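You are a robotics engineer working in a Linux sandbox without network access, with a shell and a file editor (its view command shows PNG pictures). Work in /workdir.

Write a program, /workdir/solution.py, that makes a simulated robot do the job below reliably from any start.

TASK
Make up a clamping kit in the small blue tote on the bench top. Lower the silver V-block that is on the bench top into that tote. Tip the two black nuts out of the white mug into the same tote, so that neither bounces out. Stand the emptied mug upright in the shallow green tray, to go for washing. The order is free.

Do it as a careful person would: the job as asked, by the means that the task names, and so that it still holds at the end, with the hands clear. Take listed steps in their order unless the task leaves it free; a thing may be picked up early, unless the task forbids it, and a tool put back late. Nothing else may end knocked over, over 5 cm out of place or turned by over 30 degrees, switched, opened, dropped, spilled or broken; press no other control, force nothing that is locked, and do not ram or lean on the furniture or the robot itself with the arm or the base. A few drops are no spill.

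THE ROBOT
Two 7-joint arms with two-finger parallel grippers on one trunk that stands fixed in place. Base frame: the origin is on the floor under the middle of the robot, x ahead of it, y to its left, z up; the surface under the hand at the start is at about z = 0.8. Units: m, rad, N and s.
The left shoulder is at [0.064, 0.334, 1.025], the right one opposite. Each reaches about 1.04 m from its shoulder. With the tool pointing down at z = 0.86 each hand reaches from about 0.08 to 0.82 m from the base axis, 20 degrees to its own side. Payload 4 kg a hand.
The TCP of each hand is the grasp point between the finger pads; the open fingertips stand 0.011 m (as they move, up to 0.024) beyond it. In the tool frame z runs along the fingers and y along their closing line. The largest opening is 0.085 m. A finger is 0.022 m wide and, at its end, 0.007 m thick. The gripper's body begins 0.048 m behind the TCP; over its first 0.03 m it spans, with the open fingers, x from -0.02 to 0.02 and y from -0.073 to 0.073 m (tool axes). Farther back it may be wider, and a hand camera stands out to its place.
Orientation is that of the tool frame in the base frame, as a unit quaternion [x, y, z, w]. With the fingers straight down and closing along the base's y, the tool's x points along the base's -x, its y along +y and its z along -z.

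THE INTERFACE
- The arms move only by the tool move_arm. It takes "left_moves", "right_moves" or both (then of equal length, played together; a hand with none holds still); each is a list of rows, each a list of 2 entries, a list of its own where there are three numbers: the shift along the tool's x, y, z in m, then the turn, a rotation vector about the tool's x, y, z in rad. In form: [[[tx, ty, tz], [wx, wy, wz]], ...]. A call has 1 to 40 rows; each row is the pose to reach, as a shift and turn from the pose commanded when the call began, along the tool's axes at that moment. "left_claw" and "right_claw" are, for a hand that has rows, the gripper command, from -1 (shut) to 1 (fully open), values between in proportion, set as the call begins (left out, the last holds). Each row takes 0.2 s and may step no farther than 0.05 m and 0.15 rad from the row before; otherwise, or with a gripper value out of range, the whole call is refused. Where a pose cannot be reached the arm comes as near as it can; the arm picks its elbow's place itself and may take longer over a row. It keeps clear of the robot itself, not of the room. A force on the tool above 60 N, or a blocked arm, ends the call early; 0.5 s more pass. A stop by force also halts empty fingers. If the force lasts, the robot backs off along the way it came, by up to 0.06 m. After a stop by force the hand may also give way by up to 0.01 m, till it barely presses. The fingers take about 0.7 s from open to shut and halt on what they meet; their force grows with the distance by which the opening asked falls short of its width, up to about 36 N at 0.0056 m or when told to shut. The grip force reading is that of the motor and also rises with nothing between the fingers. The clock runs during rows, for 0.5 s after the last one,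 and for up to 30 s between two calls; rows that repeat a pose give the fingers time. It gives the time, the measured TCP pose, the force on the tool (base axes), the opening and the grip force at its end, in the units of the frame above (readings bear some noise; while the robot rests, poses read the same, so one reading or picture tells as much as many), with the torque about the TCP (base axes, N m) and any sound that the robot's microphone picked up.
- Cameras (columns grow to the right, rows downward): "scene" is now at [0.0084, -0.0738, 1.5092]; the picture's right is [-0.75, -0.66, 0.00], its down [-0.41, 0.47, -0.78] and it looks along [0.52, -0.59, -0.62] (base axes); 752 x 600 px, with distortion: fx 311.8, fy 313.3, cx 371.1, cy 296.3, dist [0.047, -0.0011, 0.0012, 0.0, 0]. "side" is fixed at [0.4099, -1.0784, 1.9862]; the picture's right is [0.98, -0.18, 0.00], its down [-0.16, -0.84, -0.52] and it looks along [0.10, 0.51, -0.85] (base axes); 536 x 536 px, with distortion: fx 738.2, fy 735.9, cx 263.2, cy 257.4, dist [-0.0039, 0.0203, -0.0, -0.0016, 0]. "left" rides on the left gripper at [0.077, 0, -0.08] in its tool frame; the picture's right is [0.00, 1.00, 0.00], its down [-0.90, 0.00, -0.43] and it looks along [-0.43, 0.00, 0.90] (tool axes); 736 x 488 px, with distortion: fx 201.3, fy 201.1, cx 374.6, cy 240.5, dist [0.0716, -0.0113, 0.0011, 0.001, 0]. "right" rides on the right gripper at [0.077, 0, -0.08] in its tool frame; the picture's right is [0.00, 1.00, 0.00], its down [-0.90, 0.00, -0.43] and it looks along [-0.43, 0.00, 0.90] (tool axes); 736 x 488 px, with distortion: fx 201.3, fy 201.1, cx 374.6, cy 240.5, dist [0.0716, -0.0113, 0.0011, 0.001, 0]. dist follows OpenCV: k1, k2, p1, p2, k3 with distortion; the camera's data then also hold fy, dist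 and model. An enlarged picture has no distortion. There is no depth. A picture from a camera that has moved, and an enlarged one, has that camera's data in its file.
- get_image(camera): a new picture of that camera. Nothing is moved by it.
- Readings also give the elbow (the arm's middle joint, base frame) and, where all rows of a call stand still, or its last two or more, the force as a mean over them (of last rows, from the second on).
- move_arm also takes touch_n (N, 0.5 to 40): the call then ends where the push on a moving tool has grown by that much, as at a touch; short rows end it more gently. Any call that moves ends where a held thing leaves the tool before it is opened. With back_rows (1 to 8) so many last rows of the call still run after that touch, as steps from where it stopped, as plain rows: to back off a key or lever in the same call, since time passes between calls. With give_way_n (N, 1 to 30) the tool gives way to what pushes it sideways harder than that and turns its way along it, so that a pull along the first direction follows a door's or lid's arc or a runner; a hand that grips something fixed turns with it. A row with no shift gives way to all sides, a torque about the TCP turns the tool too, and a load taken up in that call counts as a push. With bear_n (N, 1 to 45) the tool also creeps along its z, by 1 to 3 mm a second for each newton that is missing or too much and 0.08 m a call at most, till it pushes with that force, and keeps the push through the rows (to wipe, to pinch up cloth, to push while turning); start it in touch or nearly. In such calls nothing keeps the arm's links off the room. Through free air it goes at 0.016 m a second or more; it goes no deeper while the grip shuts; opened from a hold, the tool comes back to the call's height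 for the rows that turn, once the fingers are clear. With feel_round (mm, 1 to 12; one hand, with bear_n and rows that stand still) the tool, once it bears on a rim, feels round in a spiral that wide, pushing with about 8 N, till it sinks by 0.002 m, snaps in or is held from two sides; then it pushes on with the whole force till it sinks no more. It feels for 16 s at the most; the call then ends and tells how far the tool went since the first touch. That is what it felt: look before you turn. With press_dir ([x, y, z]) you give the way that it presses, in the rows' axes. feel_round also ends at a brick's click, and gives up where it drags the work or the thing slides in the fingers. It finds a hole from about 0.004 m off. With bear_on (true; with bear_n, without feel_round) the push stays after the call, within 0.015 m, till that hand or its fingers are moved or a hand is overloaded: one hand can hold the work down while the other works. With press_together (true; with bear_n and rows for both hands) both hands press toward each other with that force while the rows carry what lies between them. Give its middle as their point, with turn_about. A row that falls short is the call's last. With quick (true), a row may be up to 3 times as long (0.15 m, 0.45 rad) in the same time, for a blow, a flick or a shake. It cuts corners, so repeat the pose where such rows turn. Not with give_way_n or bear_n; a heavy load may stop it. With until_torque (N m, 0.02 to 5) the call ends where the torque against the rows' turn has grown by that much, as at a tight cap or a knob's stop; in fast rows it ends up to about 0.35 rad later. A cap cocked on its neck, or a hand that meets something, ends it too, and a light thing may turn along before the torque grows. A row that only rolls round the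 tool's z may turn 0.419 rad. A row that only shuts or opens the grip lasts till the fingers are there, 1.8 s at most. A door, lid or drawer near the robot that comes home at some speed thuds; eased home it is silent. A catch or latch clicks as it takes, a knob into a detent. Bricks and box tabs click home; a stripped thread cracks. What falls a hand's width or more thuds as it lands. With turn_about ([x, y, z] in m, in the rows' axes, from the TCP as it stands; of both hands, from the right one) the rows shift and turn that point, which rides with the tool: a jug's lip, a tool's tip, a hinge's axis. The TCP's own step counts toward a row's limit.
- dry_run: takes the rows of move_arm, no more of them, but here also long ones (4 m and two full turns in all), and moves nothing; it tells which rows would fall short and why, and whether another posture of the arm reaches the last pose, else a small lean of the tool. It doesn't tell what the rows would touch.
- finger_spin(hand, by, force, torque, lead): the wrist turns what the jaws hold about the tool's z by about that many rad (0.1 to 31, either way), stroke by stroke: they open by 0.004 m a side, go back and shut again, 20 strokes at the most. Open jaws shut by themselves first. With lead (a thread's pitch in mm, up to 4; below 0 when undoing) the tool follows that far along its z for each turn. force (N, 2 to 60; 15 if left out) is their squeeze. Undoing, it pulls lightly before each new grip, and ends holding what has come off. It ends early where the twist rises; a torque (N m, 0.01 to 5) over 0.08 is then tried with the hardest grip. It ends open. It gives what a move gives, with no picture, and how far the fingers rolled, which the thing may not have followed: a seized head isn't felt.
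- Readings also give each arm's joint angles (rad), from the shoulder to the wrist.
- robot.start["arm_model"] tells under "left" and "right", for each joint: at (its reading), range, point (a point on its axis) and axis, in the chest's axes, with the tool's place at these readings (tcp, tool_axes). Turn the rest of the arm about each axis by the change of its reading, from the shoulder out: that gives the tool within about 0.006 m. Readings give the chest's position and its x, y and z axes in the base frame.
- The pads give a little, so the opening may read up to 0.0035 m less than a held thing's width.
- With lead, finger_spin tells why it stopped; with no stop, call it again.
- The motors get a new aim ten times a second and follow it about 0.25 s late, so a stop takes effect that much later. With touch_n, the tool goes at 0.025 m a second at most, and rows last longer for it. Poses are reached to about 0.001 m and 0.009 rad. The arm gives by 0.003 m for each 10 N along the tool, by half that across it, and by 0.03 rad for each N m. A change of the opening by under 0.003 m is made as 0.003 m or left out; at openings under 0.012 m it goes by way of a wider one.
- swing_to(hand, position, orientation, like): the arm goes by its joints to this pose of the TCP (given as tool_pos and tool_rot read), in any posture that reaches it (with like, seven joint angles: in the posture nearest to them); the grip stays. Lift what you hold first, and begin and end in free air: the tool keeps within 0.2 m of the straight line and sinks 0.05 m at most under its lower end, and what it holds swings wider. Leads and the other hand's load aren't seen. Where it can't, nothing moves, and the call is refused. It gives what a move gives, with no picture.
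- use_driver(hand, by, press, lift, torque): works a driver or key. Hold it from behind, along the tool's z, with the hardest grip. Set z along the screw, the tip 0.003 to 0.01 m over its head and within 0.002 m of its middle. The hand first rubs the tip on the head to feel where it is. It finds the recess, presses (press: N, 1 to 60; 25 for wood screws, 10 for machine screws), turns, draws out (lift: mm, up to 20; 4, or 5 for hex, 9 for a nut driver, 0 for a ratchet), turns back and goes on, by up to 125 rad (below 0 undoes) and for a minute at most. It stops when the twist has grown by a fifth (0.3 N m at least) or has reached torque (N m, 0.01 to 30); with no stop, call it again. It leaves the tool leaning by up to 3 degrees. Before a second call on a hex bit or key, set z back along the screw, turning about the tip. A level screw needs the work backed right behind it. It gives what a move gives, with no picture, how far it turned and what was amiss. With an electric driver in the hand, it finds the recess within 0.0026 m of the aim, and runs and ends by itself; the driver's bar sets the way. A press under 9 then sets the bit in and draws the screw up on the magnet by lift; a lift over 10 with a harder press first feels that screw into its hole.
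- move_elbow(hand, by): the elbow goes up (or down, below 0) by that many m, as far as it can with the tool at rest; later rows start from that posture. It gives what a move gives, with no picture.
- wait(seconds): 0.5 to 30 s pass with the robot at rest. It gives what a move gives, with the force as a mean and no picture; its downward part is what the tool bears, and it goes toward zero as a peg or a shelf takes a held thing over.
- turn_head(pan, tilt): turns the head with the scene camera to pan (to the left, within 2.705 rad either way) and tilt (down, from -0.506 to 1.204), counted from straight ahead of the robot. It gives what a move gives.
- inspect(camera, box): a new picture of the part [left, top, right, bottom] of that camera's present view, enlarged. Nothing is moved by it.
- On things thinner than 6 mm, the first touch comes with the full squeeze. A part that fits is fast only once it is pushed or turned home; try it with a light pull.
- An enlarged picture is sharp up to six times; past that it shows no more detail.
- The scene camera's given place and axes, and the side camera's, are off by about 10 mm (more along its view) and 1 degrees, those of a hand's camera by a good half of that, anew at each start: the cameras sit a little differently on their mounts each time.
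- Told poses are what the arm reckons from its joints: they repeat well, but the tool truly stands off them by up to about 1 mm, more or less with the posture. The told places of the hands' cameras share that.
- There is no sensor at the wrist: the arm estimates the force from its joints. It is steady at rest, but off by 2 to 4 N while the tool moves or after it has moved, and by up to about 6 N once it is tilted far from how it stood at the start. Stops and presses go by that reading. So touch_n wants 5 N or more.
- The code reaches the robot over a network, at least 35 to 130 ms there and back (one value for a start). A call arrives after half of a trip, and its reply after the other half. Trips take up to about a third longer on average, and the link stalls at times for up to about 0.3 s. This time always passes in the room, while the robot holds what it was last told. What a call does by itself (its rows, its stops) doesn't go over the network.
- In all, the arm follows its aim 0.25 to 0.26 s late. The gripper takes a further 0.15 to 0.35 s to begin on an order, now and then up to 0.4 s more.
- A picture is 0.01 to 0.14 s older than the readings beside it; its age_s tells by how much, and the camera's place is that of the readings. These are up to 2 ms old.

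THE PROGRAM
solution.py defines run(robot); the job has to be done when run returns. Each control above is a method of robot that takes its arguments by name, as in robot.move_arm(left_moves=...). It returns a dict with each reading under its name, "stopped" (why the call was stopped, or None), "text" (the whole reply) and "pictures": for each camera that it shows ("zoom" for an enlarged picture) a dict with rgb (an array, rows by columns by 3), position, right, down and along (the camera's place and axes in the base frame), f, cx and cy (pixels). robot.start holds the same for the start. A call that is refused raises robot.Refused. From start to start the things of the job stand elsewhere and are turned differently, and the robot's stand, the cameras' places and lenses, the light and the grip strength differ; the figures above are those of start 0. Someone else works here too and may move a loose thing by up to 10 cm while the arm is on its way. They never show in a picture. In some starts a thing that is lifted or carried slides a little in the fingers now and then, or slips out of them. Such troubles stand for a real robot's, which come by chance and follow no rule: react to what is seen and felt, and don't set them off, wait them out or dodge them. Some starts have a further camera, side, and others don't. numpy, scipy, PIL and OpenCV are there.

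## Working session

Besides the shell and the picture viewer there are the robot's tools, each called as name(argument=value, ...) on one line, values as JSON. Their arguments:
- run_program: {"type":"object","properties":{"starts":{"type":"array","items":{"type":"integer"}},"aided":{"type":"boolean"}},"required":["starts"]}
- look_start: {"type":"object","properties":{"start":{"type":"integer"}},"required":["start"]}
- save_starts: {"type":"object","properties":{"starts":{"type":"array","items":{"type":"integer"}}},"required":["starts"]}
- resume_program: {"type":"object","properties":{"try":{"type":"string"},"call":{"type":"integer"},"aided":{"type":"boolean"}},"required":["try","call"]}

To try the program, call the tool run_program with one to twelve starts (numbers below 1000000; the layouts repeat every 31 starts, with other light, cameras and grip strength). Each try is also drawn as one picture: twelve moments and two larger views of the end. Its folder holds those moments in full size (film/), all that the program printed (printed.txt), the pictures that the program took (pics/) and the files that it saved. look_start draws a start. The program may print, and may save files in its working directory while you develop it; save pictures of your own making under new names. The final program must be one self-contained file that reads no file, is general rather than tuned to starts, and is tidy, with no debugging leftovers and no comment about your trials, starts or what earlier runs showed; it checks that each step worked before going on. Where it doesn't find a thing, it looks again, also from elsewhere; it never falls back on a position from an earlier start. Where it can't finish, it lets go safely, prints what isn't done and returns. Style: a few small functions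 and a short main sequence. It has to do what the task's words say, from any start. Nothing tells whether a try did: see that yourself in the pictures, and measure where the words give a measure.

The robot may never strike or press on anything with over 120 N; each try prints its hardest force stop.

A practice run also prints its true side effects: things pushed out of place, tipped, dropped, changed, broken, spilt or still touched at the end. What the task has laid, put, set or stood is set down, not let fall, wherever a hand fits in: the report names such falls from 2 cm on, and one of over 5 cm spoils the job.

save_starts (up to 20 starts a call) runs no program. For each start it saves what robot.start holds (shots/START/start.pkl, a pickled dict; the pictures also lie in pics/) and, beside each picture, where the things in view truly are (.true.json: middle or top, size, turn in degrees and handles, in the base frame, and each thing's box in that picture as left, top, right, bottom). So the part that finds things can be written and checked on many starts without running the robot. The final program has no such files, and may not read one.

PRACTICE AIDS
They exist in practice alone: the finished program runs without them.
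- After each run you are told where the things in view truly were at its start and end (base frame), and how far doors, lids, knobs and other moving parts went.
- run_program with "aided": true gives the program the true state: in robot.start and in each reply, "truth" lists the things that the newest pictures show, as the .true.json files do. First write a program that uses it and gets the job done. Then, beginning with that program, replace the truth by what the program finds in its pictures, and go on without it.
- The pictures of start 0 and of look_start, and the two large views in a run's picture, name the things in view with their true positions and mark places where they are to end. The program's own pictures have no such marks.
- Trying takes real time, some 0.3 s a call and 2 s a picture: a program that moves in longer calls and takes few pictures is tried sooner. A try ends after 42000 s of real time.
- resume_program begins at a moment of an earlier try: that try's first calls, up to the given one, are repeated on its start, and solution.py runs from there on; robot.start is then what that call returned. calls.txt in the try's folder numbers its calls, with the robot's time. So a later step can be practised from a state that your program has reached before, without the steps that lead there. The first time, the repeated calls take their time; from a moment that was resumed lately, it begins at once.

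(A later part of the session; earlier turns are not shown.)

View /workdir/dev/m.png

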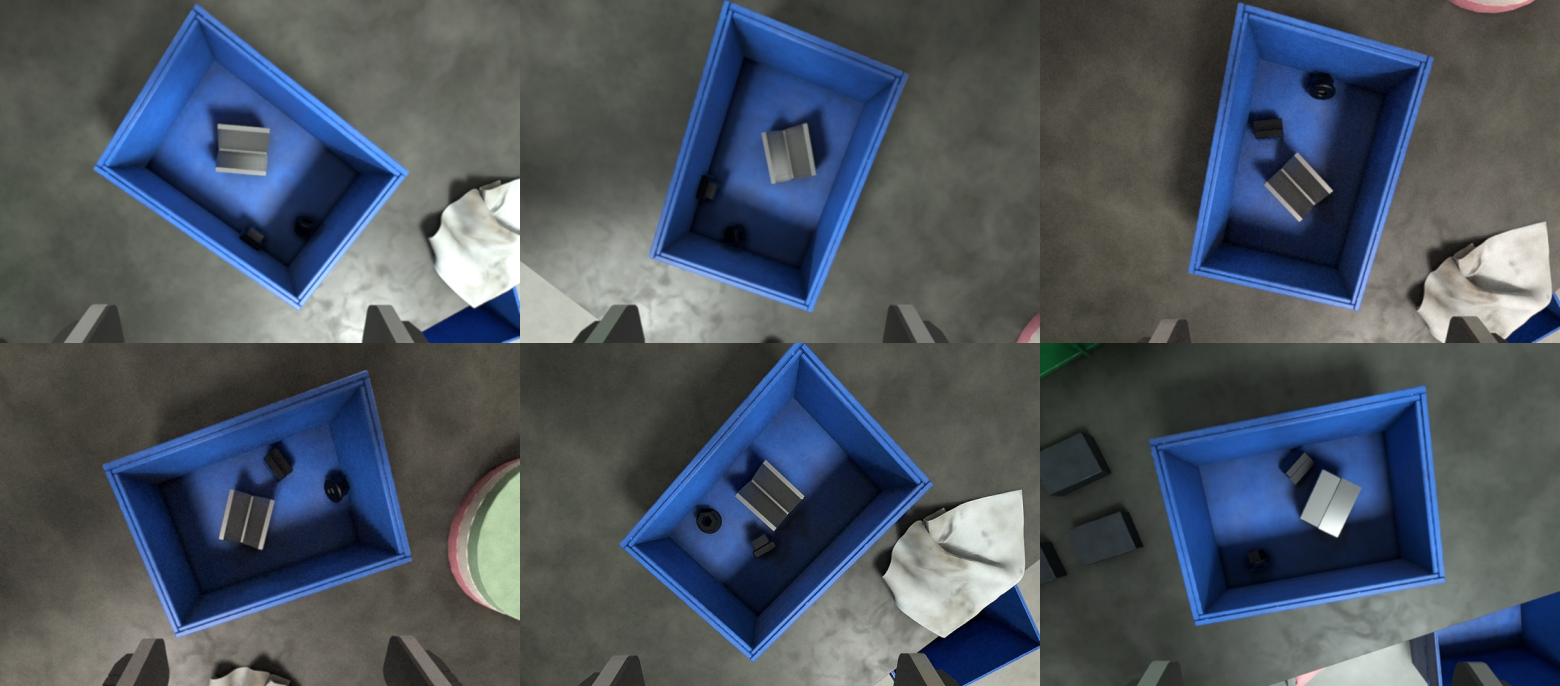

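```bash
cd /workdir/dev; cat build.sh; wc -l parts/*; cat parts/10_head.py parts/20_see.py
```

```text
cd /workdir/dev; cat parts/10_head.py parts/20_see.py parts/30_plan.py parts/40_arm.py parts/50_job.py > final.py
if [ "$1" = final ]; then cp final.py ../solution.py; else cat final.py dev_tail.py > ../solution.py; fi
python -c "import runpy;runpy.run_path('../solution.py')" && wc -l ../solution.py
  105 parts/10_head.py
  226 parts/20_see.py
  274 parts/30_plan.py
  129 parts/40_arm.py
  318 parts/50_job.py
 1052 total
"""Make up the clamping kit: V-block into the blue tote, nuts tipped in after it, mug into the green tray.

The right hand does the work and its camera does the looking. Poses are 4 x 4 matrices in the base frame.
"""
import itertools
from collections import namedtuple

import cv2
import numpy as np
from scipy.optimize import least_squares
from scipy.spatial.transform import Rotation

BENCH = 0.8
SIZE = {"tote": np.array([0.200, 0.140, 0.100]), "tray": np.array([0.280, 0.200, 0.080]),
        "block": np.array([0.050, 0.044, 0.040]), "mug": np.array([0.078, 0.078, 0.095])}
BINS, LARGE = ("tote", "tray"), ("tote", "tray", "mug")
BIN_WALL, BIN_FLOOR = 0.009, 0.005
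FLANGE = np.array([0.0105, 0.0105, -0.001])
MUG_R, MUG_H, HANDLE_OUT = 0.039, 0.095, 0.077
OPEN, OPENING = 0.085, {"block": 0.066, "mug": 0.085}
HELD_WIDTH = {"block": (0.025, 0.056), "mug": (0.070, 0.082)}
SHOULDER, UPPER_ARM, FOREARM, HAND = np.array([0.062, -0.333, 1.025]), 0.421, 0.314, 0.310
LOAD = 0.5
UP = np.array([0.0, 0.0, 1.0])
rad = np.radians


class Trouble(Exception):
    """A step did not work; the message says how."""


class Slip(Trouble):
    """The held thing is no longer in the fingers."""


# ---------------------------------------------------------------- poses

def shift(x=0.0, y=0.0, z=0.0):
    xyz = np.stack(np.broadcast_arrays(x, y, z), -1)
    pose = np.tile(np.eye(4), xyz.shape[:-1] + (1, 1))
    pose[..., :3, 3] = xyz
    return pose


def turn(axis, angle):
    i, j = {"x": (1, 2), "y": (2, 0), "z": (0, 1)}[axis]
    pose = np.tile(np.eye(4), np.shape(angle) + (1, 1))
    pose[..., i, i] = pose[..., j, j] = np.cos(angle)
    pose[..., j, i], pose[..., i, j] = np.sin(angle), -np.sin(angle)
    return pose


def from_vector(six):
    pose = shift(*six[:3])
    pose[:3, :3] = Rotation.from_rotvec(six[3:]).as_matrix()
    return pose


def to_vector(pose):
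    return np.r_[pose[:3, 3], Rotation.from_matrix(pose[:3, :3]).as_rotvec()]


def standing(x, y, yaw, z=BENCH):
    """Pose of a thing, whose origin is the middle of its foot."""
    return shift(x, y, z) @ turn("z", yaw)


def pointing(x, y, z, heading, lean):
    """Tool pose that leans from straight down toward the heading, with the camera on that side."""
    return shift(x, y, z) @ turn("z", heading) @ turn("y", -lean) @ turn("x", np.pi)


def apply(pose, points):
    return points @ np.swapaxes(pose[..., :3, :3], -1, -2) + pose[..., None, :3, 3]


inverse = np.linalg.inv


def unit(v):
    return v / (np.linalg.norm(v, axis=-1, keepdims=True) + 1e-12)


def wrap(angle):
    return (angle + np.pi) % (2 * np.pi) - np.pi


def yaw_of(pose):
    return np.arctan2(pose[..., 1, 0], pose[..., 0, 0])


def bearing(pose):
    """Direction from the shoulder to a pose."""
    return np.arctan2(pose[..., 1, 3] - SHOULDER[1], pose[..., 0, 3] - SHOULDER[0])


def grid(*axes):
    return [a.ravel() for a in np.meshgrid(*axes, indexing="ij")]


def span(half, step):
    return np.arange(-round(half / step), round(half / step) + 1) * step


CAMERA = shift(0.077, 0, -0.08) @ turn("y", -rad(25.5)) @ turn("z", np.pi / 2)


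# ---------------------------------------------------------------- seeing

def border(length, width, height, counts, x=0.0, y=0.0):
    """Rows of point and outward normal round a level rectangle; counts are those of a long and a short side."""
    along, across = np.linspace(-0.42, 0.42, counts[0]) * length, np.linspace(-0.3, 0.3, counts[1]) * width
    return np.array([[x + t, y + side * width / 2, height, 0, side, 0] for side in (-1, 1) for t in along]
                    + [[x + side * length / 2, y + t, height, side, 0, 0] for side in (-1, 1) for t in across])


def circle(radius, height, count, facing=1):
    angles = np.arange(count) * 2 * np.pi / count
    normals = np.c_[np.cos(angles), np.sin(angles), 0 * angles]
    return np.c_[radius * normals + height * UP, facing * normals]


def blue(colours):
    return colours[..., 2] - colours[..., :2].max(-1)


def green(colours):
    return colours[..., 1] - colours[..., ::2].max(-1)


def grey(colours):
    return colours[..., 3]


# Outward across a thing's outline the logarithm of its tone falls by the contrast or more.
# The radius rounds its edge; a search for it steps by the cell and tries the turns.
# It is recognised where the share of its outline that lies on edges is as large as needed.
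Shape = namedtuple("Shape", "outline tone contrast radius cell turns needed", defaults=[0.65])
HALF_TURN = rad(np.arange(0, 180, 6))
RIM = circle(MUG_R + 0.001, MUG_H - 0.001, 36)
LANDS = np.vstack([border(0.05, 0.004, 0.04, (6, 2), y=y) for y in (-0.02, 0.02)])
SHAPES = {
    "tote": Shape(border(*SIZE["tote"] + FLANGE, (14, 10)), blue, 0.2, 0, 0.007, HALF_TURN),
    "tray": Shape(border(*SIZE["tray"] + FLANGE, (14, 10)), green, 0.2, 0, 0.007, HALF_TURN),
    "wall": Shape(np.array([[0, y, 0, -1, 0, 0] for y in span(0.5, 0.025)]), grey, 0.3, 0, 0.01, rad(span(66, 3))),
    "mug": Shape(RIM, grey, 0.2, 0.0015, 0.002, [0.0]),
    "handle": Shape(border(0.026, 0.013, 0.077, (6, 0), x=0.06), grey, 0.3, 0, 0.002, rad(span(180, 4))),
    "held mug": Shape(np.vstack([RIM, circle(0.034, 0.007, 36, facing=-1)]), grey, 0.2, 0.0015, 0.002, [0.0]),
    "block": Shape(LANDS, grey, 0.15, 0, 0.002, HALF_TURN),
    "tumbled block": Shape(border(0.047, 0.042, 0.044, (8, 8)), grey, 0.15, 0, 0.004, HALF_TURN, 0.78),
}
GLOBE = unit(np.transpose(grid(*[span(1, 0.5)] * 3)))
DARK = 12


def pixels(lens, points):
    """Places in a picture of points in the camera's frame."""
    k1, k2, p1, p2, k3 = lens.get("dist", np.zeros(5))
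    x, y = np.moveaxis(points[..., :2] / points[..., 2:].clip(1e-3), -1, 0)
    r2 = np.minimum(x * x + y * y, 5)
    bend = 1 + r2 * (k1 + r2 * (k2 + r2 * k3)) + 2 * (p1 * y + p2 * x).clip(-0.02, 0.02)
    return np.stack([lens["cx"] + lens["f"] * (x * bend + p2 * r2),
                     lens["cy"] + lens.get("fy", lens["f"]) * (y * bend + p1 * r2)], -1)


class View:
    """A picture as red, green, blue and grey, in which whatever is coloured counts as dark grey."""

    def __init__(self, picture):
        self.lens, self.told = picture, np.eye(4)
        self.told[:3] = np.transpose([picture[key] for key in ("right", "down", "along", "position")])
        rgb = cv2.GaussianBlur(picture["rgb"].astype(np.float32), (0, 0), 0.6) + DARK
        self.colours = np.dstack([rgb, np.where(rgb.max(-1) < 1.45 * rgb.min(-1), rgb.min(-1), 2 * DARK)])

    def hide(self, centres, radii):
        """Blank out what lies behind some balls in the camera's frame."""
        hidden = np.zeros(self.colours.shape[:2], np.uint8)
        for centre, radius in zip(centres, radii):
            if centre[2] > radius + 0.012:
                rim = pixels(self.lens, centre + radius * GLOBE).clip(-3000, 3000)
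                cv2.fillConvexPoly(hidden, cv2.convexHull(rim.astype(np.int32)), 1)
        self.colours[hidden > 0] = np.nan

    def sample(self, points):
        """Colours at a table of points in the camera's frame; NaN where they are hidden or out of view."""
        places = pixels(self.lens, points).clip(-9, 9999).astype(np.float32)
        return cv2.remap(self.colours, places, None, cv2.INTER_LINEAR, borderValue=[np.nan] * 4)


def misses(shape, rows, rays, camera):
    """How far rays pass outside of these rows of an outline; camera is the camera's pose in the thing's frame."""
    origin, rays = camera[:3, 3] - rows[:, :3], rays @ camera[:3, :3].T
    start, outward = (origin * rows[:, 3:]).sum(1) + shape.radius, (rays * rows[:, 3:]).sum(1)
    return (origin[:, 2] * outward - start * rays[:, 2]) / np.hypot(outward, rays[:, 2]) - shape.radius


def through_mouth(points, camera):
    """Which points inside the mug can be seen from a place, all in the mug's frame."""
    mouth = points + (camera - points) * ((MUG_H - points[:, 2:]) / (camera[2] - points[:, 2:]))
    return np.hypot(*mouth[:, :2].T) < MUG_R - 0.007


class Eye:
    """Finds things by their outlines, and learns how the camera truly sits on the hand."""

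    def __init__(self):
        self.mount = np.eye(4)

    def relative(self, view, pose):
        return inverse(view.told @ self.mount) @ pose

    def hide_hand(self, view, body):
        view.hide(apply(inverse(CAMERA @ self.mount), body[:, :3]), body[:, 3] + 0.002)
        return view

    def scan(self, views, name, middle, half):
        """Scores and poses of matches for a thing's outline in a square about a point under it, the best first."""
        outline, tone, contrast, _, cell, turns, _ = SHAPES[name]
        count, pad = 2 * round(half / cell) + 1, round(np.hypot(*outline[:, :2].T).max() / cell) + 3
        steps = span((count // 2 + pad) * cell, cell)
        plane = np.dstack(np.meshgrid(steps, steps, 0, indexing="ij")) + middle
        heights = [outline[0, 2], 0] if name in BINS else [outline[0, 2]]
        maps = [np.min([tone(np.log(view.sample(apply(self.relative(view, shift(z=z)), plane)))) for z in heights], 0)
                for view in views]
        matches = []
        for yaw in turns:
            pairs = [apply(turn("z", yaw), outline[:, :3] / cell + d * outline[:, 3:])[:, :2] for d in (-1, 1.5)]
            total = 0
            for tones in maps:
                score = np.zeros((count, count), np.float32)
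                for i, j, k, m in np.hstack(pairs).round().astype(int) + pad:
                    fall = tones[i:i + count, j:j + count] - tones[k:k + count, m:m + count]
                    score += np.fmin(np.fmax(fall, 0), 2 * contrast)
                total += (score / (2 * contrast * len(outline))) ** 3
            i, j = np.unravel_index(total.argmax(), total.shape)
            matches.append((total[i, j] ** (1 / 3), shift(*plane[i + pad, j + pad]) @ turn("z", yaw)))
        return sorted(matches, key=lambda match: -match[0])

    def trace(self, view, name, pose, reach):
        """Look across a thing's outline; gives the rows in sight, those that show an edge, and rays to the edges."""
        shape, relative = SHAPES[name], self.relative(view, pose)
        points, normals, camera = shape.outline[:, :3], shape.outline[:, 3:], inverse(relative)[:3, 3]
        step = max(np.median(apply(relative, points)[:, 2]) / view.lens["f"] / 3, reach / 30)
        offsets, outward = span(reach + 4 * step, step), ((camera - points) * normals).sum(1)
        normals = normals * np.hypot(1, outward / (camera - points)[:, 2]).clip(1, 3)[:, None]
        colours = view.sample(apply(relative, points[:, None] + offsets[:, None] * normals[:, None]))
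        seen = np.isfinite(colours).all((1, 2)) & ((outward < 0) | (name not in BINS))
        if name == "held mug":
            seen[len(RIM):] &= through_mouth(points[len(RIM):], camera)
        tones = np.nan_to_num([shape.tone(np.log(colours)), shape.tone(colours)])
        ratio, fall = tones[..., :-8] - tones[..., 8:]
        fall *= abs(np.arange(fall.shape[1]) - ratio.argmax(1)[:, None]) < 7
        weight = (fall - 0.7 * fall.max(1, keepdims=True)).clip(1e-9)
        edges = points + (weight @ offsets[4:-4] / weight.sum(1))[:, None] * normals
        return seen, seen & (ratio.max(1) > shape.contrast), apply(relative, edges)

    def fit(self, views, poses, reaches, freedom=np.eye(6)[[0, 1, 5]], calibrate=False):
        """Move the outlines of things, and if asked the camera's mount, onto the edges seen.

        The rows of freedom are the three shifts and turns that a thing can make.
        """
        def unpack(x):
            moves = x[:3 * len(poses)].reshape(-1, 3) @ freedom
            return ({name: pose @ from_vector(move) for (name, pose), move in zip(poses.items(), moves)},
                    from_vector(x[-6:]) if calibrate else self.mount)

        def errors(x):
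            places, mount = unpack(x)
            return np.concatenate([x * prior] + [misses(SHAPES[name], rows, rays, inverse(places[name]) @ told @ mount)
                                                 for name, told, rows, rays in edges])

        prior = np.array([0.03, 0.03, 0.002] * len(poses) + [0.15, 0.15, 0.05, 0.08, 0.08, 0.08] * calibrate)
        x = np.zeros(len(prior))
        for reach in reaches:
            edges = []
            for view, (name, pose) in itertools.product(views, unpack(x)[0].items()):
                _, found, rays = self.trace(view, name, pose, reach)
                edges.append((name, view.told, SHAPES[name].outline[found], rays[found]))
            x = least_squares(errors, x, loss="cauchy", f_scale=reach / 5, x_scale=0.01).x
            self.mount = unpack(x)[1]
        return unpack(x)[0]

    def refit(self, view, name, pose, **options):
        """A thing's pose fitted to one view, and the shares of its outline that are in sight and that lie on edges."""
        shape = SHAPES[name]
        pose = self.fit([view], {name: pose}, shape.cell * np.array([4, 2, 1]), **options)[name]
        seen, found, rays = self.trace(view, name, pose, shape.cell + 0.001)
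        off = abs(misses(shape, shape.outline, rays, inverse(self.relative(view, pose))))
        return pose, seen.mean(), (found & (off < (0.008 if name in BINS else shape.cell / 2 + 0.0005))).mean()

    def recognise(self, view, name, guesses):
        """The pose, fitted from one of two guesses, that the view bears out, or None; the first guess is favoured."""
        first, second = (self.refit(view, name, pose) for pose in guesses)
        pose, seen, backed = second if second[2] > first[2] + 0.08 else first
        return pose if backed > SHAPES[name].needed * max(seen, 0.55) else None

    def is_gone(self, view, name, pose):
        """Whether the view shows that a thing is not at this place."""
        seen, found, _ = self.trace(view, name, pose, 0.008)
        return view.told[2, 3] > BENCH + SIZE[name][2] + 0.03 and seen.sum() >= 8 and found.sum() < 0.55 * seen.sum()

    def held_mug(self, view, tool, grip):
        """How the mug sits in the fingers now: it can slide between them and swivel about their closing line."""
        axis = grip[1, :3]
        freedom = np.array([[*np.cross(axis, UP), 0, 0, 0], [*UP, 0, 0, 0], [0, 0, 0, *axis]])
        fits = [self.refit(view, "held mug", tool @ turn("y", swivel) @ grip @ shift(z=-slide), freedom=freedom)
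                for swivel, slide in zip(*grid(rad(np.arange(-20, 61, 10)), [0, 0.014, 0.028]))]
        pose, seen, backed = max(fits, key=lambda fit: 2 * fit[2] - fit[1])
        return inverse(tool) @ pose if backed > 0.6 * seen else grip

    def sees_nuts(self, view, mug):
        """Whether something black lies in the mug."""
        x, y = grid(*[span(0.028, 0.001)] * 2)
        inside, relative = np.c_[x, y, 0 * x + 0.016][np.hypot(x, y) < 0.028], self.relative(view, mug)
        inside = inside[through_mouth(inside, inverse(relative)[:3, 3])]
        if len(inside) < 50:
            return False
        bottom, rim = (view.sample(apply(relative, points[None]))[..., :3].mean(-1) - DARK
                       for points in (inside, circle(MUG_R - 0.002, MUG_H, 24)[:, :3]))
        return np.nanpercentile(bottom, 4) < 0.065 * np.nanmedian(rim)

    def count_nuts(self, view, tote, block):
        """How many dark lumps of a nut's size lie on the tote's floor beside the block."""
        floor = np.dstack(np.meshgrid(*[span(half - 0.01, 0.001) for half in SIZE["tote"][:2] / 2], 0.015))
        colours = view.sample(apply(self.relative(view, tote), floor))
        rays = inverse(self.relative(view, tote))[:3, 3] - floor
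        sights = floor + np.linspace(-0.01, 0.035, 6)[:, None, None, None] * rays / rays[..., 2:]
        beside = distance("block", apply(inverse(block) @ tote, sights)).min(0) > 0.003
        lumps = cv2.morphologyEx(np.uint8(beside & (blue(np.log(colours)) < 0.4)), cv2.MORPH_OPEN, np.ones((5, 5)))
        areas = cv2.connectedComponentsWithStats(lumps)[2][1:, cv2.CC_STAT_AREA]
        return int((areas > 120).sum() + (areas > 900).sum())
```

```bash
cd /workdir/dev; cat parts/30_plan.py parts/40_arm.py
```

```text
# ---------------------------------------------------------------- room to move

def balls(radius, xs, ys, zs):
    x, y, z = grid(xs, ys, zs)
    return np.c_[x, y, z, np.full(len(x), radius)]


def hand_balls(width):
    """The hand at this opening as balls (x, y, z, radius) in the tool frame."""
    swing = np.arcsin((width / 2 - 0.0055) / 0.0575)
    knuckle = np.array([width / 2 + 0.0077, 0.0575 * np.cos(swing) - 0.077])
    outer = knuckle + [0.018, -0.0065]
    crank = np.array([0.031, -0.083]) + 0.032 * np.array([np.sin(swing + 0.99), np.cos(swing + 0.99)])
    pad = np.array([width / 2 + 0.007, knuckle[1]])
    links = [(pad + [0, 0.038], pad + [0, 0.011], 0.005, 4), ([0.013, -0.077], knuckle, 0.013, 6),
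             (knuckle + [0.004, 0.003], outer, 0.007, 3), (outer, crank, 0.007, 6)]
    parts = [balls(0.007, [-half, half], [-y, y], [z])
             for first, last, half, count in links for y, z in np.linspace(first, last, count)]
    ring = np.arange(12) * np.pi / 6
    parts += [np.c_[0.029 * np.cos(ring), 0.029 * np.sin(ring), np.full((12, 2), [-0.111, 0.010])],
              balls(0.040, [0], [0], np.linspace(-0.135, -0.215, 4)), balls(0.050, [0], [0], [-0.25, -0.28, -0.31]),
              balls(0.015, [0], [-0.027, 0.027], [-0.085]), balls(0.008, [-0.012, 0.012], span(0.016, 0.008), [-0.056]),
              balls(0.006, [-0.051], [-0.012, 0, 0.012], [-0.086, -0.096, -0.106, -0.116]),
              balls(0.006, [-0.036], [-0.012, 0, 0.012], [-0.086]),
              balls(0.021, [0.079], [0], [-0.1]), balls(0.013, [0.055], [0], [-0.118]),
              balls(0.020, [0.055], [-0.035, 0, 0.035], [-0.152])]
    return np.vstack(parts)


def thing_balls(name):
    if name == "block":
        return balls(0.003, *[np.linspace(-h, h, 4) for h in SIZE[name][:2] / 2 - 0.002], [0.002, 0.02, 0.038])
    angle, z = grid(np.arange(16) * np.pi / 8, np.linspace(0.005, MUG_H - 0.005, 6))
    body = np.c_[0.033 * np.cos(angle), 0.033 * np.sin(angle), z, np.full(len(z), 0.007)]
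    return np.vstack([body, balls(0.008, [0.052, HANDLE_OUT - 0.007], [0], np.linspace(0.03, 0.08, 4))])


def loaded_hand(width, name, grip):
    """Hand and held thing as balls; grip is the thing's pose in the tool frame."""
    load = thing_balls(name)
    return np.vstack([hand_balls(width), np.c_[apply(grip, load[:, :3]), load[:, 3]]])


def outside(*excess):
    """Signed distance to a solid, from how far a point lies beyond each of its bounds."""
    return np.sqrt(sum(np.maximum(e, 0) ** 2 for e in excess)) + np.minimum(np.maximum.reduce(excess), 0)


def distance(name, points):
    """Signed distance from points, in a thing's own frame, to that thing."""
    x, y, z = np.moveaxis(points, -1, 0)
    if name == "wall":
        return np.where(z > 0.28, -0.015, 0.025) - x
    if name == "handle":
        return outside(abs(x - 0.056) - 0.021, abs(y) - 0.008, z - 0.089)
    if name == "mug":
        return np.minimum(outside(np.hypot(x, y) - MUG_R, z - MUG_H), distance("handle", points))
    length, width, height = SIZE[name]
    if name == "block":
        return outside(abs(x) - length / 2, abs(y) - width / 2, z - height)
    ring = abs(outside(abs(x) - (length - BIN_WALL) / 2, abs(y) - (width - BIN_WALL) / 2)) - BIN_WALL / 2
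    return outside(ring, z - height)


def clearance(poses, body, obstacles):
    """Least gap between the balls of a body and the obstacles, for each tool pose."""
    flat = poses.reshape(-1, 4, 4)
    gaps = np.full(len(flat), np.inf)
    for first in range(0, len(flat), 2000):
        part = slice(first, first + 2000)
        for name, place in obstacles.items():
            points = apply((inverse(place) @ flat[part]).astype(np.float32), body[:, :3].astype(np.float32))
            gaps[part] = np.minimum(gaps[part], (distance(name, points) - body[:, 3]).min(-1))
    return gaps.reshape(poses.shape[:-2])


def strain(poses, load=LOAD):
    """How near to the limits of its joints and shoulder motor the arm must go: 0 at ease, 1 and more beyond them."""
    across, along = poses[..., :3, 1], poses[..., :3, 2]
    wrist = poses[..., :3, 3] - HAND * along - SHOULDER
    length = np.linalg.norm(wrist, axis=-1, keepdims=True)
    line = wrist / length
    ahead = (UPPER_ARM ** 2 - FOREARM ** 2 + length ** 2) / (2 * length)
    aside = np.sqrt(np.maximum(UPPER_ARM ** 2 - ahead ** 2, 1e-4))
    side = unit(np.cross(UP, line))
    best = np.inf
    for swivel in span(0.8, 0.4):
        elbow = ahead * line + aside * (np.cos(swivel) * np.cross(line, side) + np.sin(swivel) * side)
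        forearm = unit(wrist - elbow)
        bend = np.arccos(np.clip((forearm * along).sum(-1), -1, 1))
        roll = np.arccos(np.clip(-(unit(np.cross(forearm, along)) * across).sum(-1), -1, 1))
        best = np.minimum(best, np.maximum((bend - 1.7) / 0.3, (roll - 2.2) / 0.8).clip(0) + 0.2 * abs(swivel))
    elbow, kg = ahead * line + aside * np.cross(line, side), np.asarray(load)[..., None]
    lever = (5.02 + kg) * elbow + (3.04 + kg) * (wrist - elbow) + (1.07 + kg) * HAND * along
    moment = 9.81 * (lever * unit(elbow * [1, 1, 0])).sum(-1)
    reach = length[..., 0]
    return np.maximum.reduce([best, (reach - 0.70) / 0.033, (0.33 - reach) / 0.07, (moment - 31.0) / 2.4])


def others(world, *names):
    return {name: place for name, place in world.items() if name not in names}


def angle_between(a, b):
    return np.arccos((((a[..., :3, :3] * b[..., :3, :3]).sum((-1, -2)) - 1) / 2).clip(-1, 1))


def is_near(a, b, reach, angle):
    return np.linalg.norm((a - b)[:3, 3]) < reach and angle_between(a, b) < angle


def between(a, b, step, swing):
    """Poses that lead evenly from a to b."""
    move, spin = b[:3, 3] - a[:3, 3], to_vector(inverse(a) @ b)[3:]
    count = int(max(np.linalg.norm(move) / step, np.linalg.norm(spin) / swing)) + 1
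    return [shift(*move * t) @ a @ from_vector(np.r_[0, 0, 0, spin * t]) for t in np.arange(1, count + 1) / count]


def filled(start, keys, step, swing):
    return np.array([p for a, b in zip([start, *keys], keys) for p in between(a, b, step, swing)])


def plans(build, bounds, body, obstacles, tries=8, load=LOAD):
    """Yield tool paths that are free and in reach, the best first and each turned unlike those before it.

    build turns columns of free parameters, drawn within bounds, into paths and their costs.
    """
    random, (low, high), given = np.random.default_rng(0), np.array(bounds).T, []
    for _ in range(tries):
        choices = random.uniform(low, high, (8000, len(low)))
        for spread in (0.12, 0.08, 0.06, 0.04, 0.03, 0.02, 0.01, 0.0):
            paths, cost = build(*choices.T)
            effort = strain(paths, load).max(-1)
            cost = cost + effort.clip(0, 1) ** 2 + 20 * (effort - 0.9).clip(0)
            cost += sum(30 * (angle_between(paths[:, -1], end) < 0.3) for end in given)
            near = np.argsort(cost)[:1200]
            gap = clearance(paths[near], body, obstacles).min(-1)
            order = np.argsort(cost[near] + 4 * (1 - gap / 0.016).clip(0) ** 2)[:50]
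            best, elite = near[order[0]], choices[near[order]]
            drift = spread * (high - low) * random.normal(size=(20, *elite.shape))
            choices = np.vstack([elite, *np.clip(elite + drift * (random.random(drift.shape) < 0.6), low, high)])
        given.append(paths[best, -1])
        if effort[best] < 1 and gap[order[0]] > -0.002:
            yield paths[best]


def from_above(poses, rises, backs):
    """Paths that come down to each pose from above, and from behind by backs for each metre of height."""
    back = (unit(poses[:, :3, 0] * [1, 1, 0]) * backs[:, None])[:, None] * rises[:, None]
    return shift(-back[..., 0], -back[..., 1], rises) @ poses[:, None]


# ---------------------------------------------------------------- plans

def block_grasps(world):
    block, tote = world["block"], world["tote"]
    leans = rad(np.arange(0, 36, 5))
    short = strain(pointing(tote[0, 3], tote[1, 3], BENCH + 0.1, bearing(tote), leans)) > 0.7
    fitting = rad(5) * short.sum()

    def build(quarter, skew, lean, side, height, ahead, back):
        heading = yaw_of(block) + np.floor(quarter) * np.pi / 2
        poses = standing(block[0, 3], block[1, 3], heading + skew, block[2, 3] + height)
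        poses = poses @ turn("x", side) @ pointing(ahead - 0.008 * np.sin(lean), 0, 0, 0, lean)
        cost = (2 * abs(lean - fitting) + 0.1 * abs(wrap(heading - bearing(block))) + 3 * abs(skew) + 5 * abs(side)
                + 60 * abs(height - 0.032) + 60 * abs(ahead) + 0.5 * back)
        paths = from_above(poses, np.array([0.125, 0.09, 0.06, 0.04, 0.02, 0]), back)
        return paths, cost + strain(paths[:, -2]).clip(0.5, 1.5)

    bounds = [(0, 3.999), (-0.25, 0.25), (0, rad(62)), (-0.2, 0.2), (0.031, 0.038), (-0.008, 0.008), (0, 0.6)]
    return plans(build, bounds, hand_balls(OPENING["block"]), others(world, "block"), load=0)


def lift(world, pose, body):
    """A path that raises a held thing over the bins, after sliding it nearer if the arm can't bear it so far out."""
    rises = np.array([0, 0.001, 0.002, 0.003, 0.004, 0.02, 0.04, 0.06, 0.09, 0.125])

    def build(direction, slide, drift):
        way = slide.clip(0)[:, None] * (rises / 0.004).clip(0, 1) + drift[:, None] * rises
        paths = shift(way * np.cos(direction)[:, None], way * np.sin(direction)[:, None], rises) @ pose
        return paths, 30 * slide.clip(0) + 0.5 * drift

    found = plans(build, [(0, 2 * np.pi), (-0.15, 0.15), (0, 0.6)], body, world, tries=1, load=LOAD * (rises > 0.01))
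    return next(found, shift(z=rises) @ pose)[4:]


def lowerings(world, name, target, grip, width, spot_cost, slack):
    """Paths that lower the held thing to the floor of a bin, out of level by slack times 35 degrees at most."""
    hinge = np.arctan2(*inverse(grip)[1::-1, 1]) + np.pi / 2
    length, breadth, depth = SIZE[target]
    corners = balls(0, [-0.025, 0.025], [-0.022, 0.022], [0])[:, :3]

    def build(x, y, heading, tip, side, back):
        tilt = turn("x", side * slack) @ turn("y", tip * slack) @ turn("z", -hinge)
        foot = BIN_FLOOR - apply(tilt, corners)[..., 2].min(-1)
        yaw = heading + bearing(world[target]) - yaw_of(world[target])
        poses = world[target] @ standing(x, y, yaw, foot) @ tilt @ inverse(grip)
        cost = spot_cost(x, y) + 3 * abs(tip) + 5 * abs(side) + 0.1 * abs(heading) + 0.5 * back
        return from_above(poses, np.linspace(depth + 0.02, 0, 8), back), cost

    bounds = [(0.04 - length / 2, length / 2 - 0.04), (0.035 - breadth / 2, breadth / 2 - 0.035), (-2.2, 2.2),
              (-0.2, 0.6), (-0.22, 0.22), (0, 0.5)]
    return plans(build, bounds, loaded_hand(width, name, grip), others(world, name), load=np.linspace(LOAD, 0.15, 8))


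def block_lowerings(world, grip, width):
    return lowerings(world, "block", "tote", grip, width + 0.006, lambda x, y: 0.6 - 12 * abs(x), slack=1)


def mug_lowerings(world, grip):
    return lowerings(world, "mug", "tray", grip, OPEN, lambda x, y: 4 * np.hypot(x, y), slack=0)


def mug_grasps(world):
    """Paths to a slanted hold across the mug, as near to its middle as the palm and the room allow."""
    mug = world["mug"]

    def build(heading, lean):
        depth = np.interp(lean, rad([42, 60, 68, 69]), [0.028, 0.030, 0.035, 0.046])
        poses = standing(mug[0, 3], mug[1, 3], heading + bearing(mug), mug[2, 3] + MUG_H - depth)
        poses = poses @ pointing(-0.005 * np.sin(lean), 0, 0, 0, lean)
        back = np.array([0.08, 0.08, 0.06, 0.04, 0.02, 0])
        paths = shift(z=np.array([0.06, 0, 0, 0, 0, 0])) @ poses[:, None] @ shift(z=-back)
        return paths, 2 * abs(rad(69) - lean) + 0.3 * abs(heading) - 60 * depth

    obstacles = {**others(world, "mug"), "handle": mug}
    return plans(build, [(-2.6, 2.6), rad([42, 70])], hand_balls(OPEN), obstacles, tries=16, load=0)


TILTS = rad([80, 90, 98, 106, 114, 122, 130])


def pourings(world, grip):
    """Paths that tip the held mug about its lip, low over the free part of the tote.

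    A mug held far above its centre of mass is tipped sideways, so that its weight can't swivel it in the fingers.
    """
    tote = world["tote"]
    far_side, overhang = np.arctan2(*inverse(grip)[1::-1, 2]), inverse(grip)[2, 3] - 0.033

    def build(x, y, heading, roll, height, rise):
        yaw = heading + np.pi + bearing(tote) - yaw_of(tote)
        flight = np.stack([np.c_[x + d * np.cos(yaw), y + d * np.sin(yaw), 0 * x + 0.03] for d in (0, 0.03, 0.06)])
        room = (SIZE["tote"][:2] / 2 - BIN_WALL - abs(flight[..., :2])).min((0, 2))
        apart = distance("block", apply(inverse(world["block"]) @ tote, flight[1:])).min(0)
        cost = 5 * (1 - room / 0.045).clip(0) ** 2 + (1 - apart / 0.03).clip(0, 1) + 50 * height + 5 * rise
        heights = SIZE["tote"][2] + height[:, None] + rise[:, None] * np.array([1, 1, 0.5, 0, 0, 0, 0])
        lips = tote @ standing(x[:, None], y[:, None], yaw[:, None], heights + 0.04 * (TILTS < rad(85)))
        in_mug = shift(-MUG_R, 0, -MUG_H) @ turn("z", roll - far_side) @ inverse(grip)
        return lips @ turn("y", TILTS) @ in_mug[:, None], cost + 0.1 * abs(heading) + 110 * abs(overhang * np.cos(roll))

    bounds = [(-0.07, 0.07), (-0.04, 0.04), (-np.pi, np.pi), (-1.7, 1.7), (-0.03, 0.07), (0, 0.06)]
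    return plans(build, bounds, loaded_hand(0.078, "mug", grip), others(world, "mug"), tries=14, load=0.4)


def lookouts(point, heading, slant, reach, lead, body, obstacles):
    """Yield poses from which the camera sees a point, as nearly as may be from this heading, slant and reach.

    The tool leans by lead more than the line of sight.
    """
    turned, lower, nearer = grid(span(1.5, 0.15), rad(np.arange(-16, 49, 8)), np.array([0, 0.04, 0.08, -0.05]))
    headings, slants = bearing(shift(*point)) + heading + turned, (slant + lower).clip(0, rad(62))
    sight = pointing(0, 0, 0, headings, slants)[:, :3, 2] * (reach - nearer)[:, None]
    poses = pointing(0, 0, 0, headings, slants + lead)
    poses[:, :3, 3] = point - sight - (poses @ CAMERA)[:, :3, 3]
    effort = strain(poses, load=0)
    cost = abs(turned) + 2 * abs(lower) + 6 * abs(nearer) + 2 * effort
    cost[(effort > 0.7) | (clearance(poses, body, obstacles) < 0.025)] = np.inf
    for _ in range(8):
        best = np.argmin(cost)
        if cost[best] < np.inf:
            yield poses[best][None]
        cost[angle_between(poses, poses[best]) < 0.25] = np.inf

# ---------------------------------------------------------------- the arm

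HOME = pointing(0.39, -0.38, 1.17, 0, rad(40))
HOME_JOINTS = [0.0, -0.2, 0.0, 1.6, 0.0, 1.2, 0.0]
PARKED = pointing(0.27, 0.36, 1.2, 0, 0)
PARKED_JOINTS = [0.0, -0.1, 0.0, 1.6, 0.0, 1.6, 0.0]
STEP, SWING = 0.04, 0.13


class Arm:
    """The right arm, its gripper and what that holds; grip is the held thing's pose in the tool frame."""

    def __init__(self, robot):
        self.robot, self.reading = robot, robot.start
        self.hold(None, None)
        model, chest = robot.start["arm_model"]["right"], np.array(robot.start["chest position"])
        self.points, self.axes = model["point"] + chest, unit(np.array(model["axis"]))
        self.zero, self.limits = np.array(model["at"]), np.array(model["range"]).T
        self.tool = shift(*model["tcp"] + chest)
        self.tool[:3, :3] = np.transpose(model["tool_axes"])

    @property
    def pose(self):
        pose = shift(*self.reading["right_tool_pos"])
        pose[:3, :3] = Rotation.from_quat(self.reading["right_tool_rot"]).as_matrix()
        return pose

    @property
    def width(self):
        return self.reading["right_width"]

    def hold(self, name, grip):
        self.held, self.grip = name, grip
        self.body = loaded_hand(self.width, name, grip) if name else hand_balls(self.width)

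    def links(self, joints):
        """Tool pose, joint places and joint axes at these joint angles."""
        spins = np.tile(np.eye(4), (7, 1, 1))
        spins[:, :3, :3] = Rotation.from_rotvec(self.axes * (joints - self.zero)[:, None]).as_matrix()
        chain = np.array(list(itertools.accumulate(shift(*self.points.T) @ spins @ shift(*-self.points.T), np.matmul)))
        points = apply(chain, self.points[:, None])[:, 0]
        return chain[-1] @ self.tool, points, np.einsum("nij,nj->ni", chain[:, :3, :3], self.axes)

    def ease(self, keys):
        """Least room that the joints, and the elbow over the bench, would keep on the way through these poses."""
        joints, room = np.array(self.reading["right_joint angles"]), []
        for pose in filled(self.pose, keys, 0.02, 0.06):
            tool, points, axes = self.links(joints)
            jacobian = np.vstack([np.cross(axes, tool[:3, 3] - points).T, axes.T])
            miss = np.r_[pose[:3, 3] - tool[:3, 3], to_vector(pose @ inverse(tool))[3:]]
            joints = joints + jacobian.T @ np.linalg.solve(jacobian @ jacobian.T + 1e-4 * np.eye(6), miss)
            room.append(min(*joints - self.limits[0], *self.limits[1] - joints, 3 * (points[3, 2] - 1.08)))
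        return min(room[len(room) // 4:])

    def rows(self, poses):
        return [to_vector(step).reshape(2, 3).tolist() for step in inverse(self.pose) @ poses]

    def can_follow(self, way, path):
        poses = filled(self.pose, way, STEP, SWING) if way else []
        poses = np.array([*poses[::len(poses) // 33 + 1], *path])
        try:
            return "fall short" not in self.robot.dry_run(right_moves=self.rows(poses))["text"]
        except self.robot.Refused:
            return False

    def follow(self, keys, step=STEP, swing=SWING, **options):
        """Move through the poses; returns why the arm stopped early, or None."""
        poses = filled(self.pose, keys, step, swing)
        for part in np.array_split(poses, len(poses) // 40 + 1):
            self.reading = self.robot.move_arm(right_moves=self.rows(part), **options)
            stopped = self.reading["stopped"] or ""
            if self.held and ("left the tool" in stopped or self.width < HELD_WIDTH[self.held][0]):
                raise Slip(f"the {self.held} slipped out of the fingers")
            if stopped or not is_near(self.pose, part[-1], 0.012, 0.06):
                return stopped or "it fell short"

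    def go(self, keys, **options):
        stopped = self.follow(keys, **options)
        if stopped:
            raise Trouble(f"the arm stopped: {stopped}")

    def set_opening(self, width):
        claw = float(np.clip(2 * width / OPEN - 1, -1, 1))
        self.reading = self.robot.move_arm(right_moves=[[[0, 0, 0], [0, 0, 0]]] * 3, right_claw=claw)
        self.hold(None, None)

    def swing(self, hand, pose, like):
        quaternion = Rotation.from_matrix(pose[:3, :3]).as_quat().tolist()
        self.reading = self.robot.swing_to(hand=hand, position=pose[:3, 3].tolist(), orientation=quaternion, like=like)

    def ways(self, start, obstacles):
        """Yield key poses of free ways that spill nothing: straight, then by higher places where the wrist unwinds."""
        here, has_mug = self.pose, self.held == "mug"
        least = min(0.02, clearance(np.array([here, start]), self.body, obstacles).min() - 0.002)
        lean = np.arccos(-here[2, 2]) if has_mug else rad(30)
        ways = [[]]
        for rise, share in itertools.product((0.0, 0.06, 0.12), (0.5, 0.9)):
            via = shift(*(1 - share) * here[:3, 3] + share * start[:3, 3] + rise * UP)
            ways.append([pointing(*via[:3, 3], bearing(via), lean)])
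        ways.append([pointing(0.5, -0.4, 1.1, 0, lean)])
        for way in ways:
            poses = filled(here, [*way, start], 0.02, 0.1)
            level = not has_mug or (poses @ self.grip)[:, 2, 2].min() > np.cos(TILTS[0] + 0.05)
            if level and clearance(poses, self.body, obstacles).min() > least:
                yield [*way, start]

    def approach(self, paths, obstacles):
        """Go to the start of the first path that the arm can follow at ease, else of the easiest; returns the path."""
        def options():
            tight = []
            for path in paths:
                for way in self.ways(path[0], obstacles):
                    tight.append((self.ease([*way, *path]), way, path))
                    if tight[-1][0] > 0.15:
                        yield tight.pop()
            yield from sorted(tight, key=lambda option: -option[0])[:12]

        for _, way, path in options():
            if not self.can_follow(way, path[1:]):
                continue
            self.way_back = [*way[-2::-1], self.pose]
            stopped = self.follow(way)
            if not stopped and (len(path) == 1 or self.can_follow([], path[1:])):
                return path
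            if self.reading["stopped"]:
                raise Trouble(f"the arm stopped: {stopped}")
            self.go(self.way_back)
        raise Trouble("found no way that the arm can reach")
```

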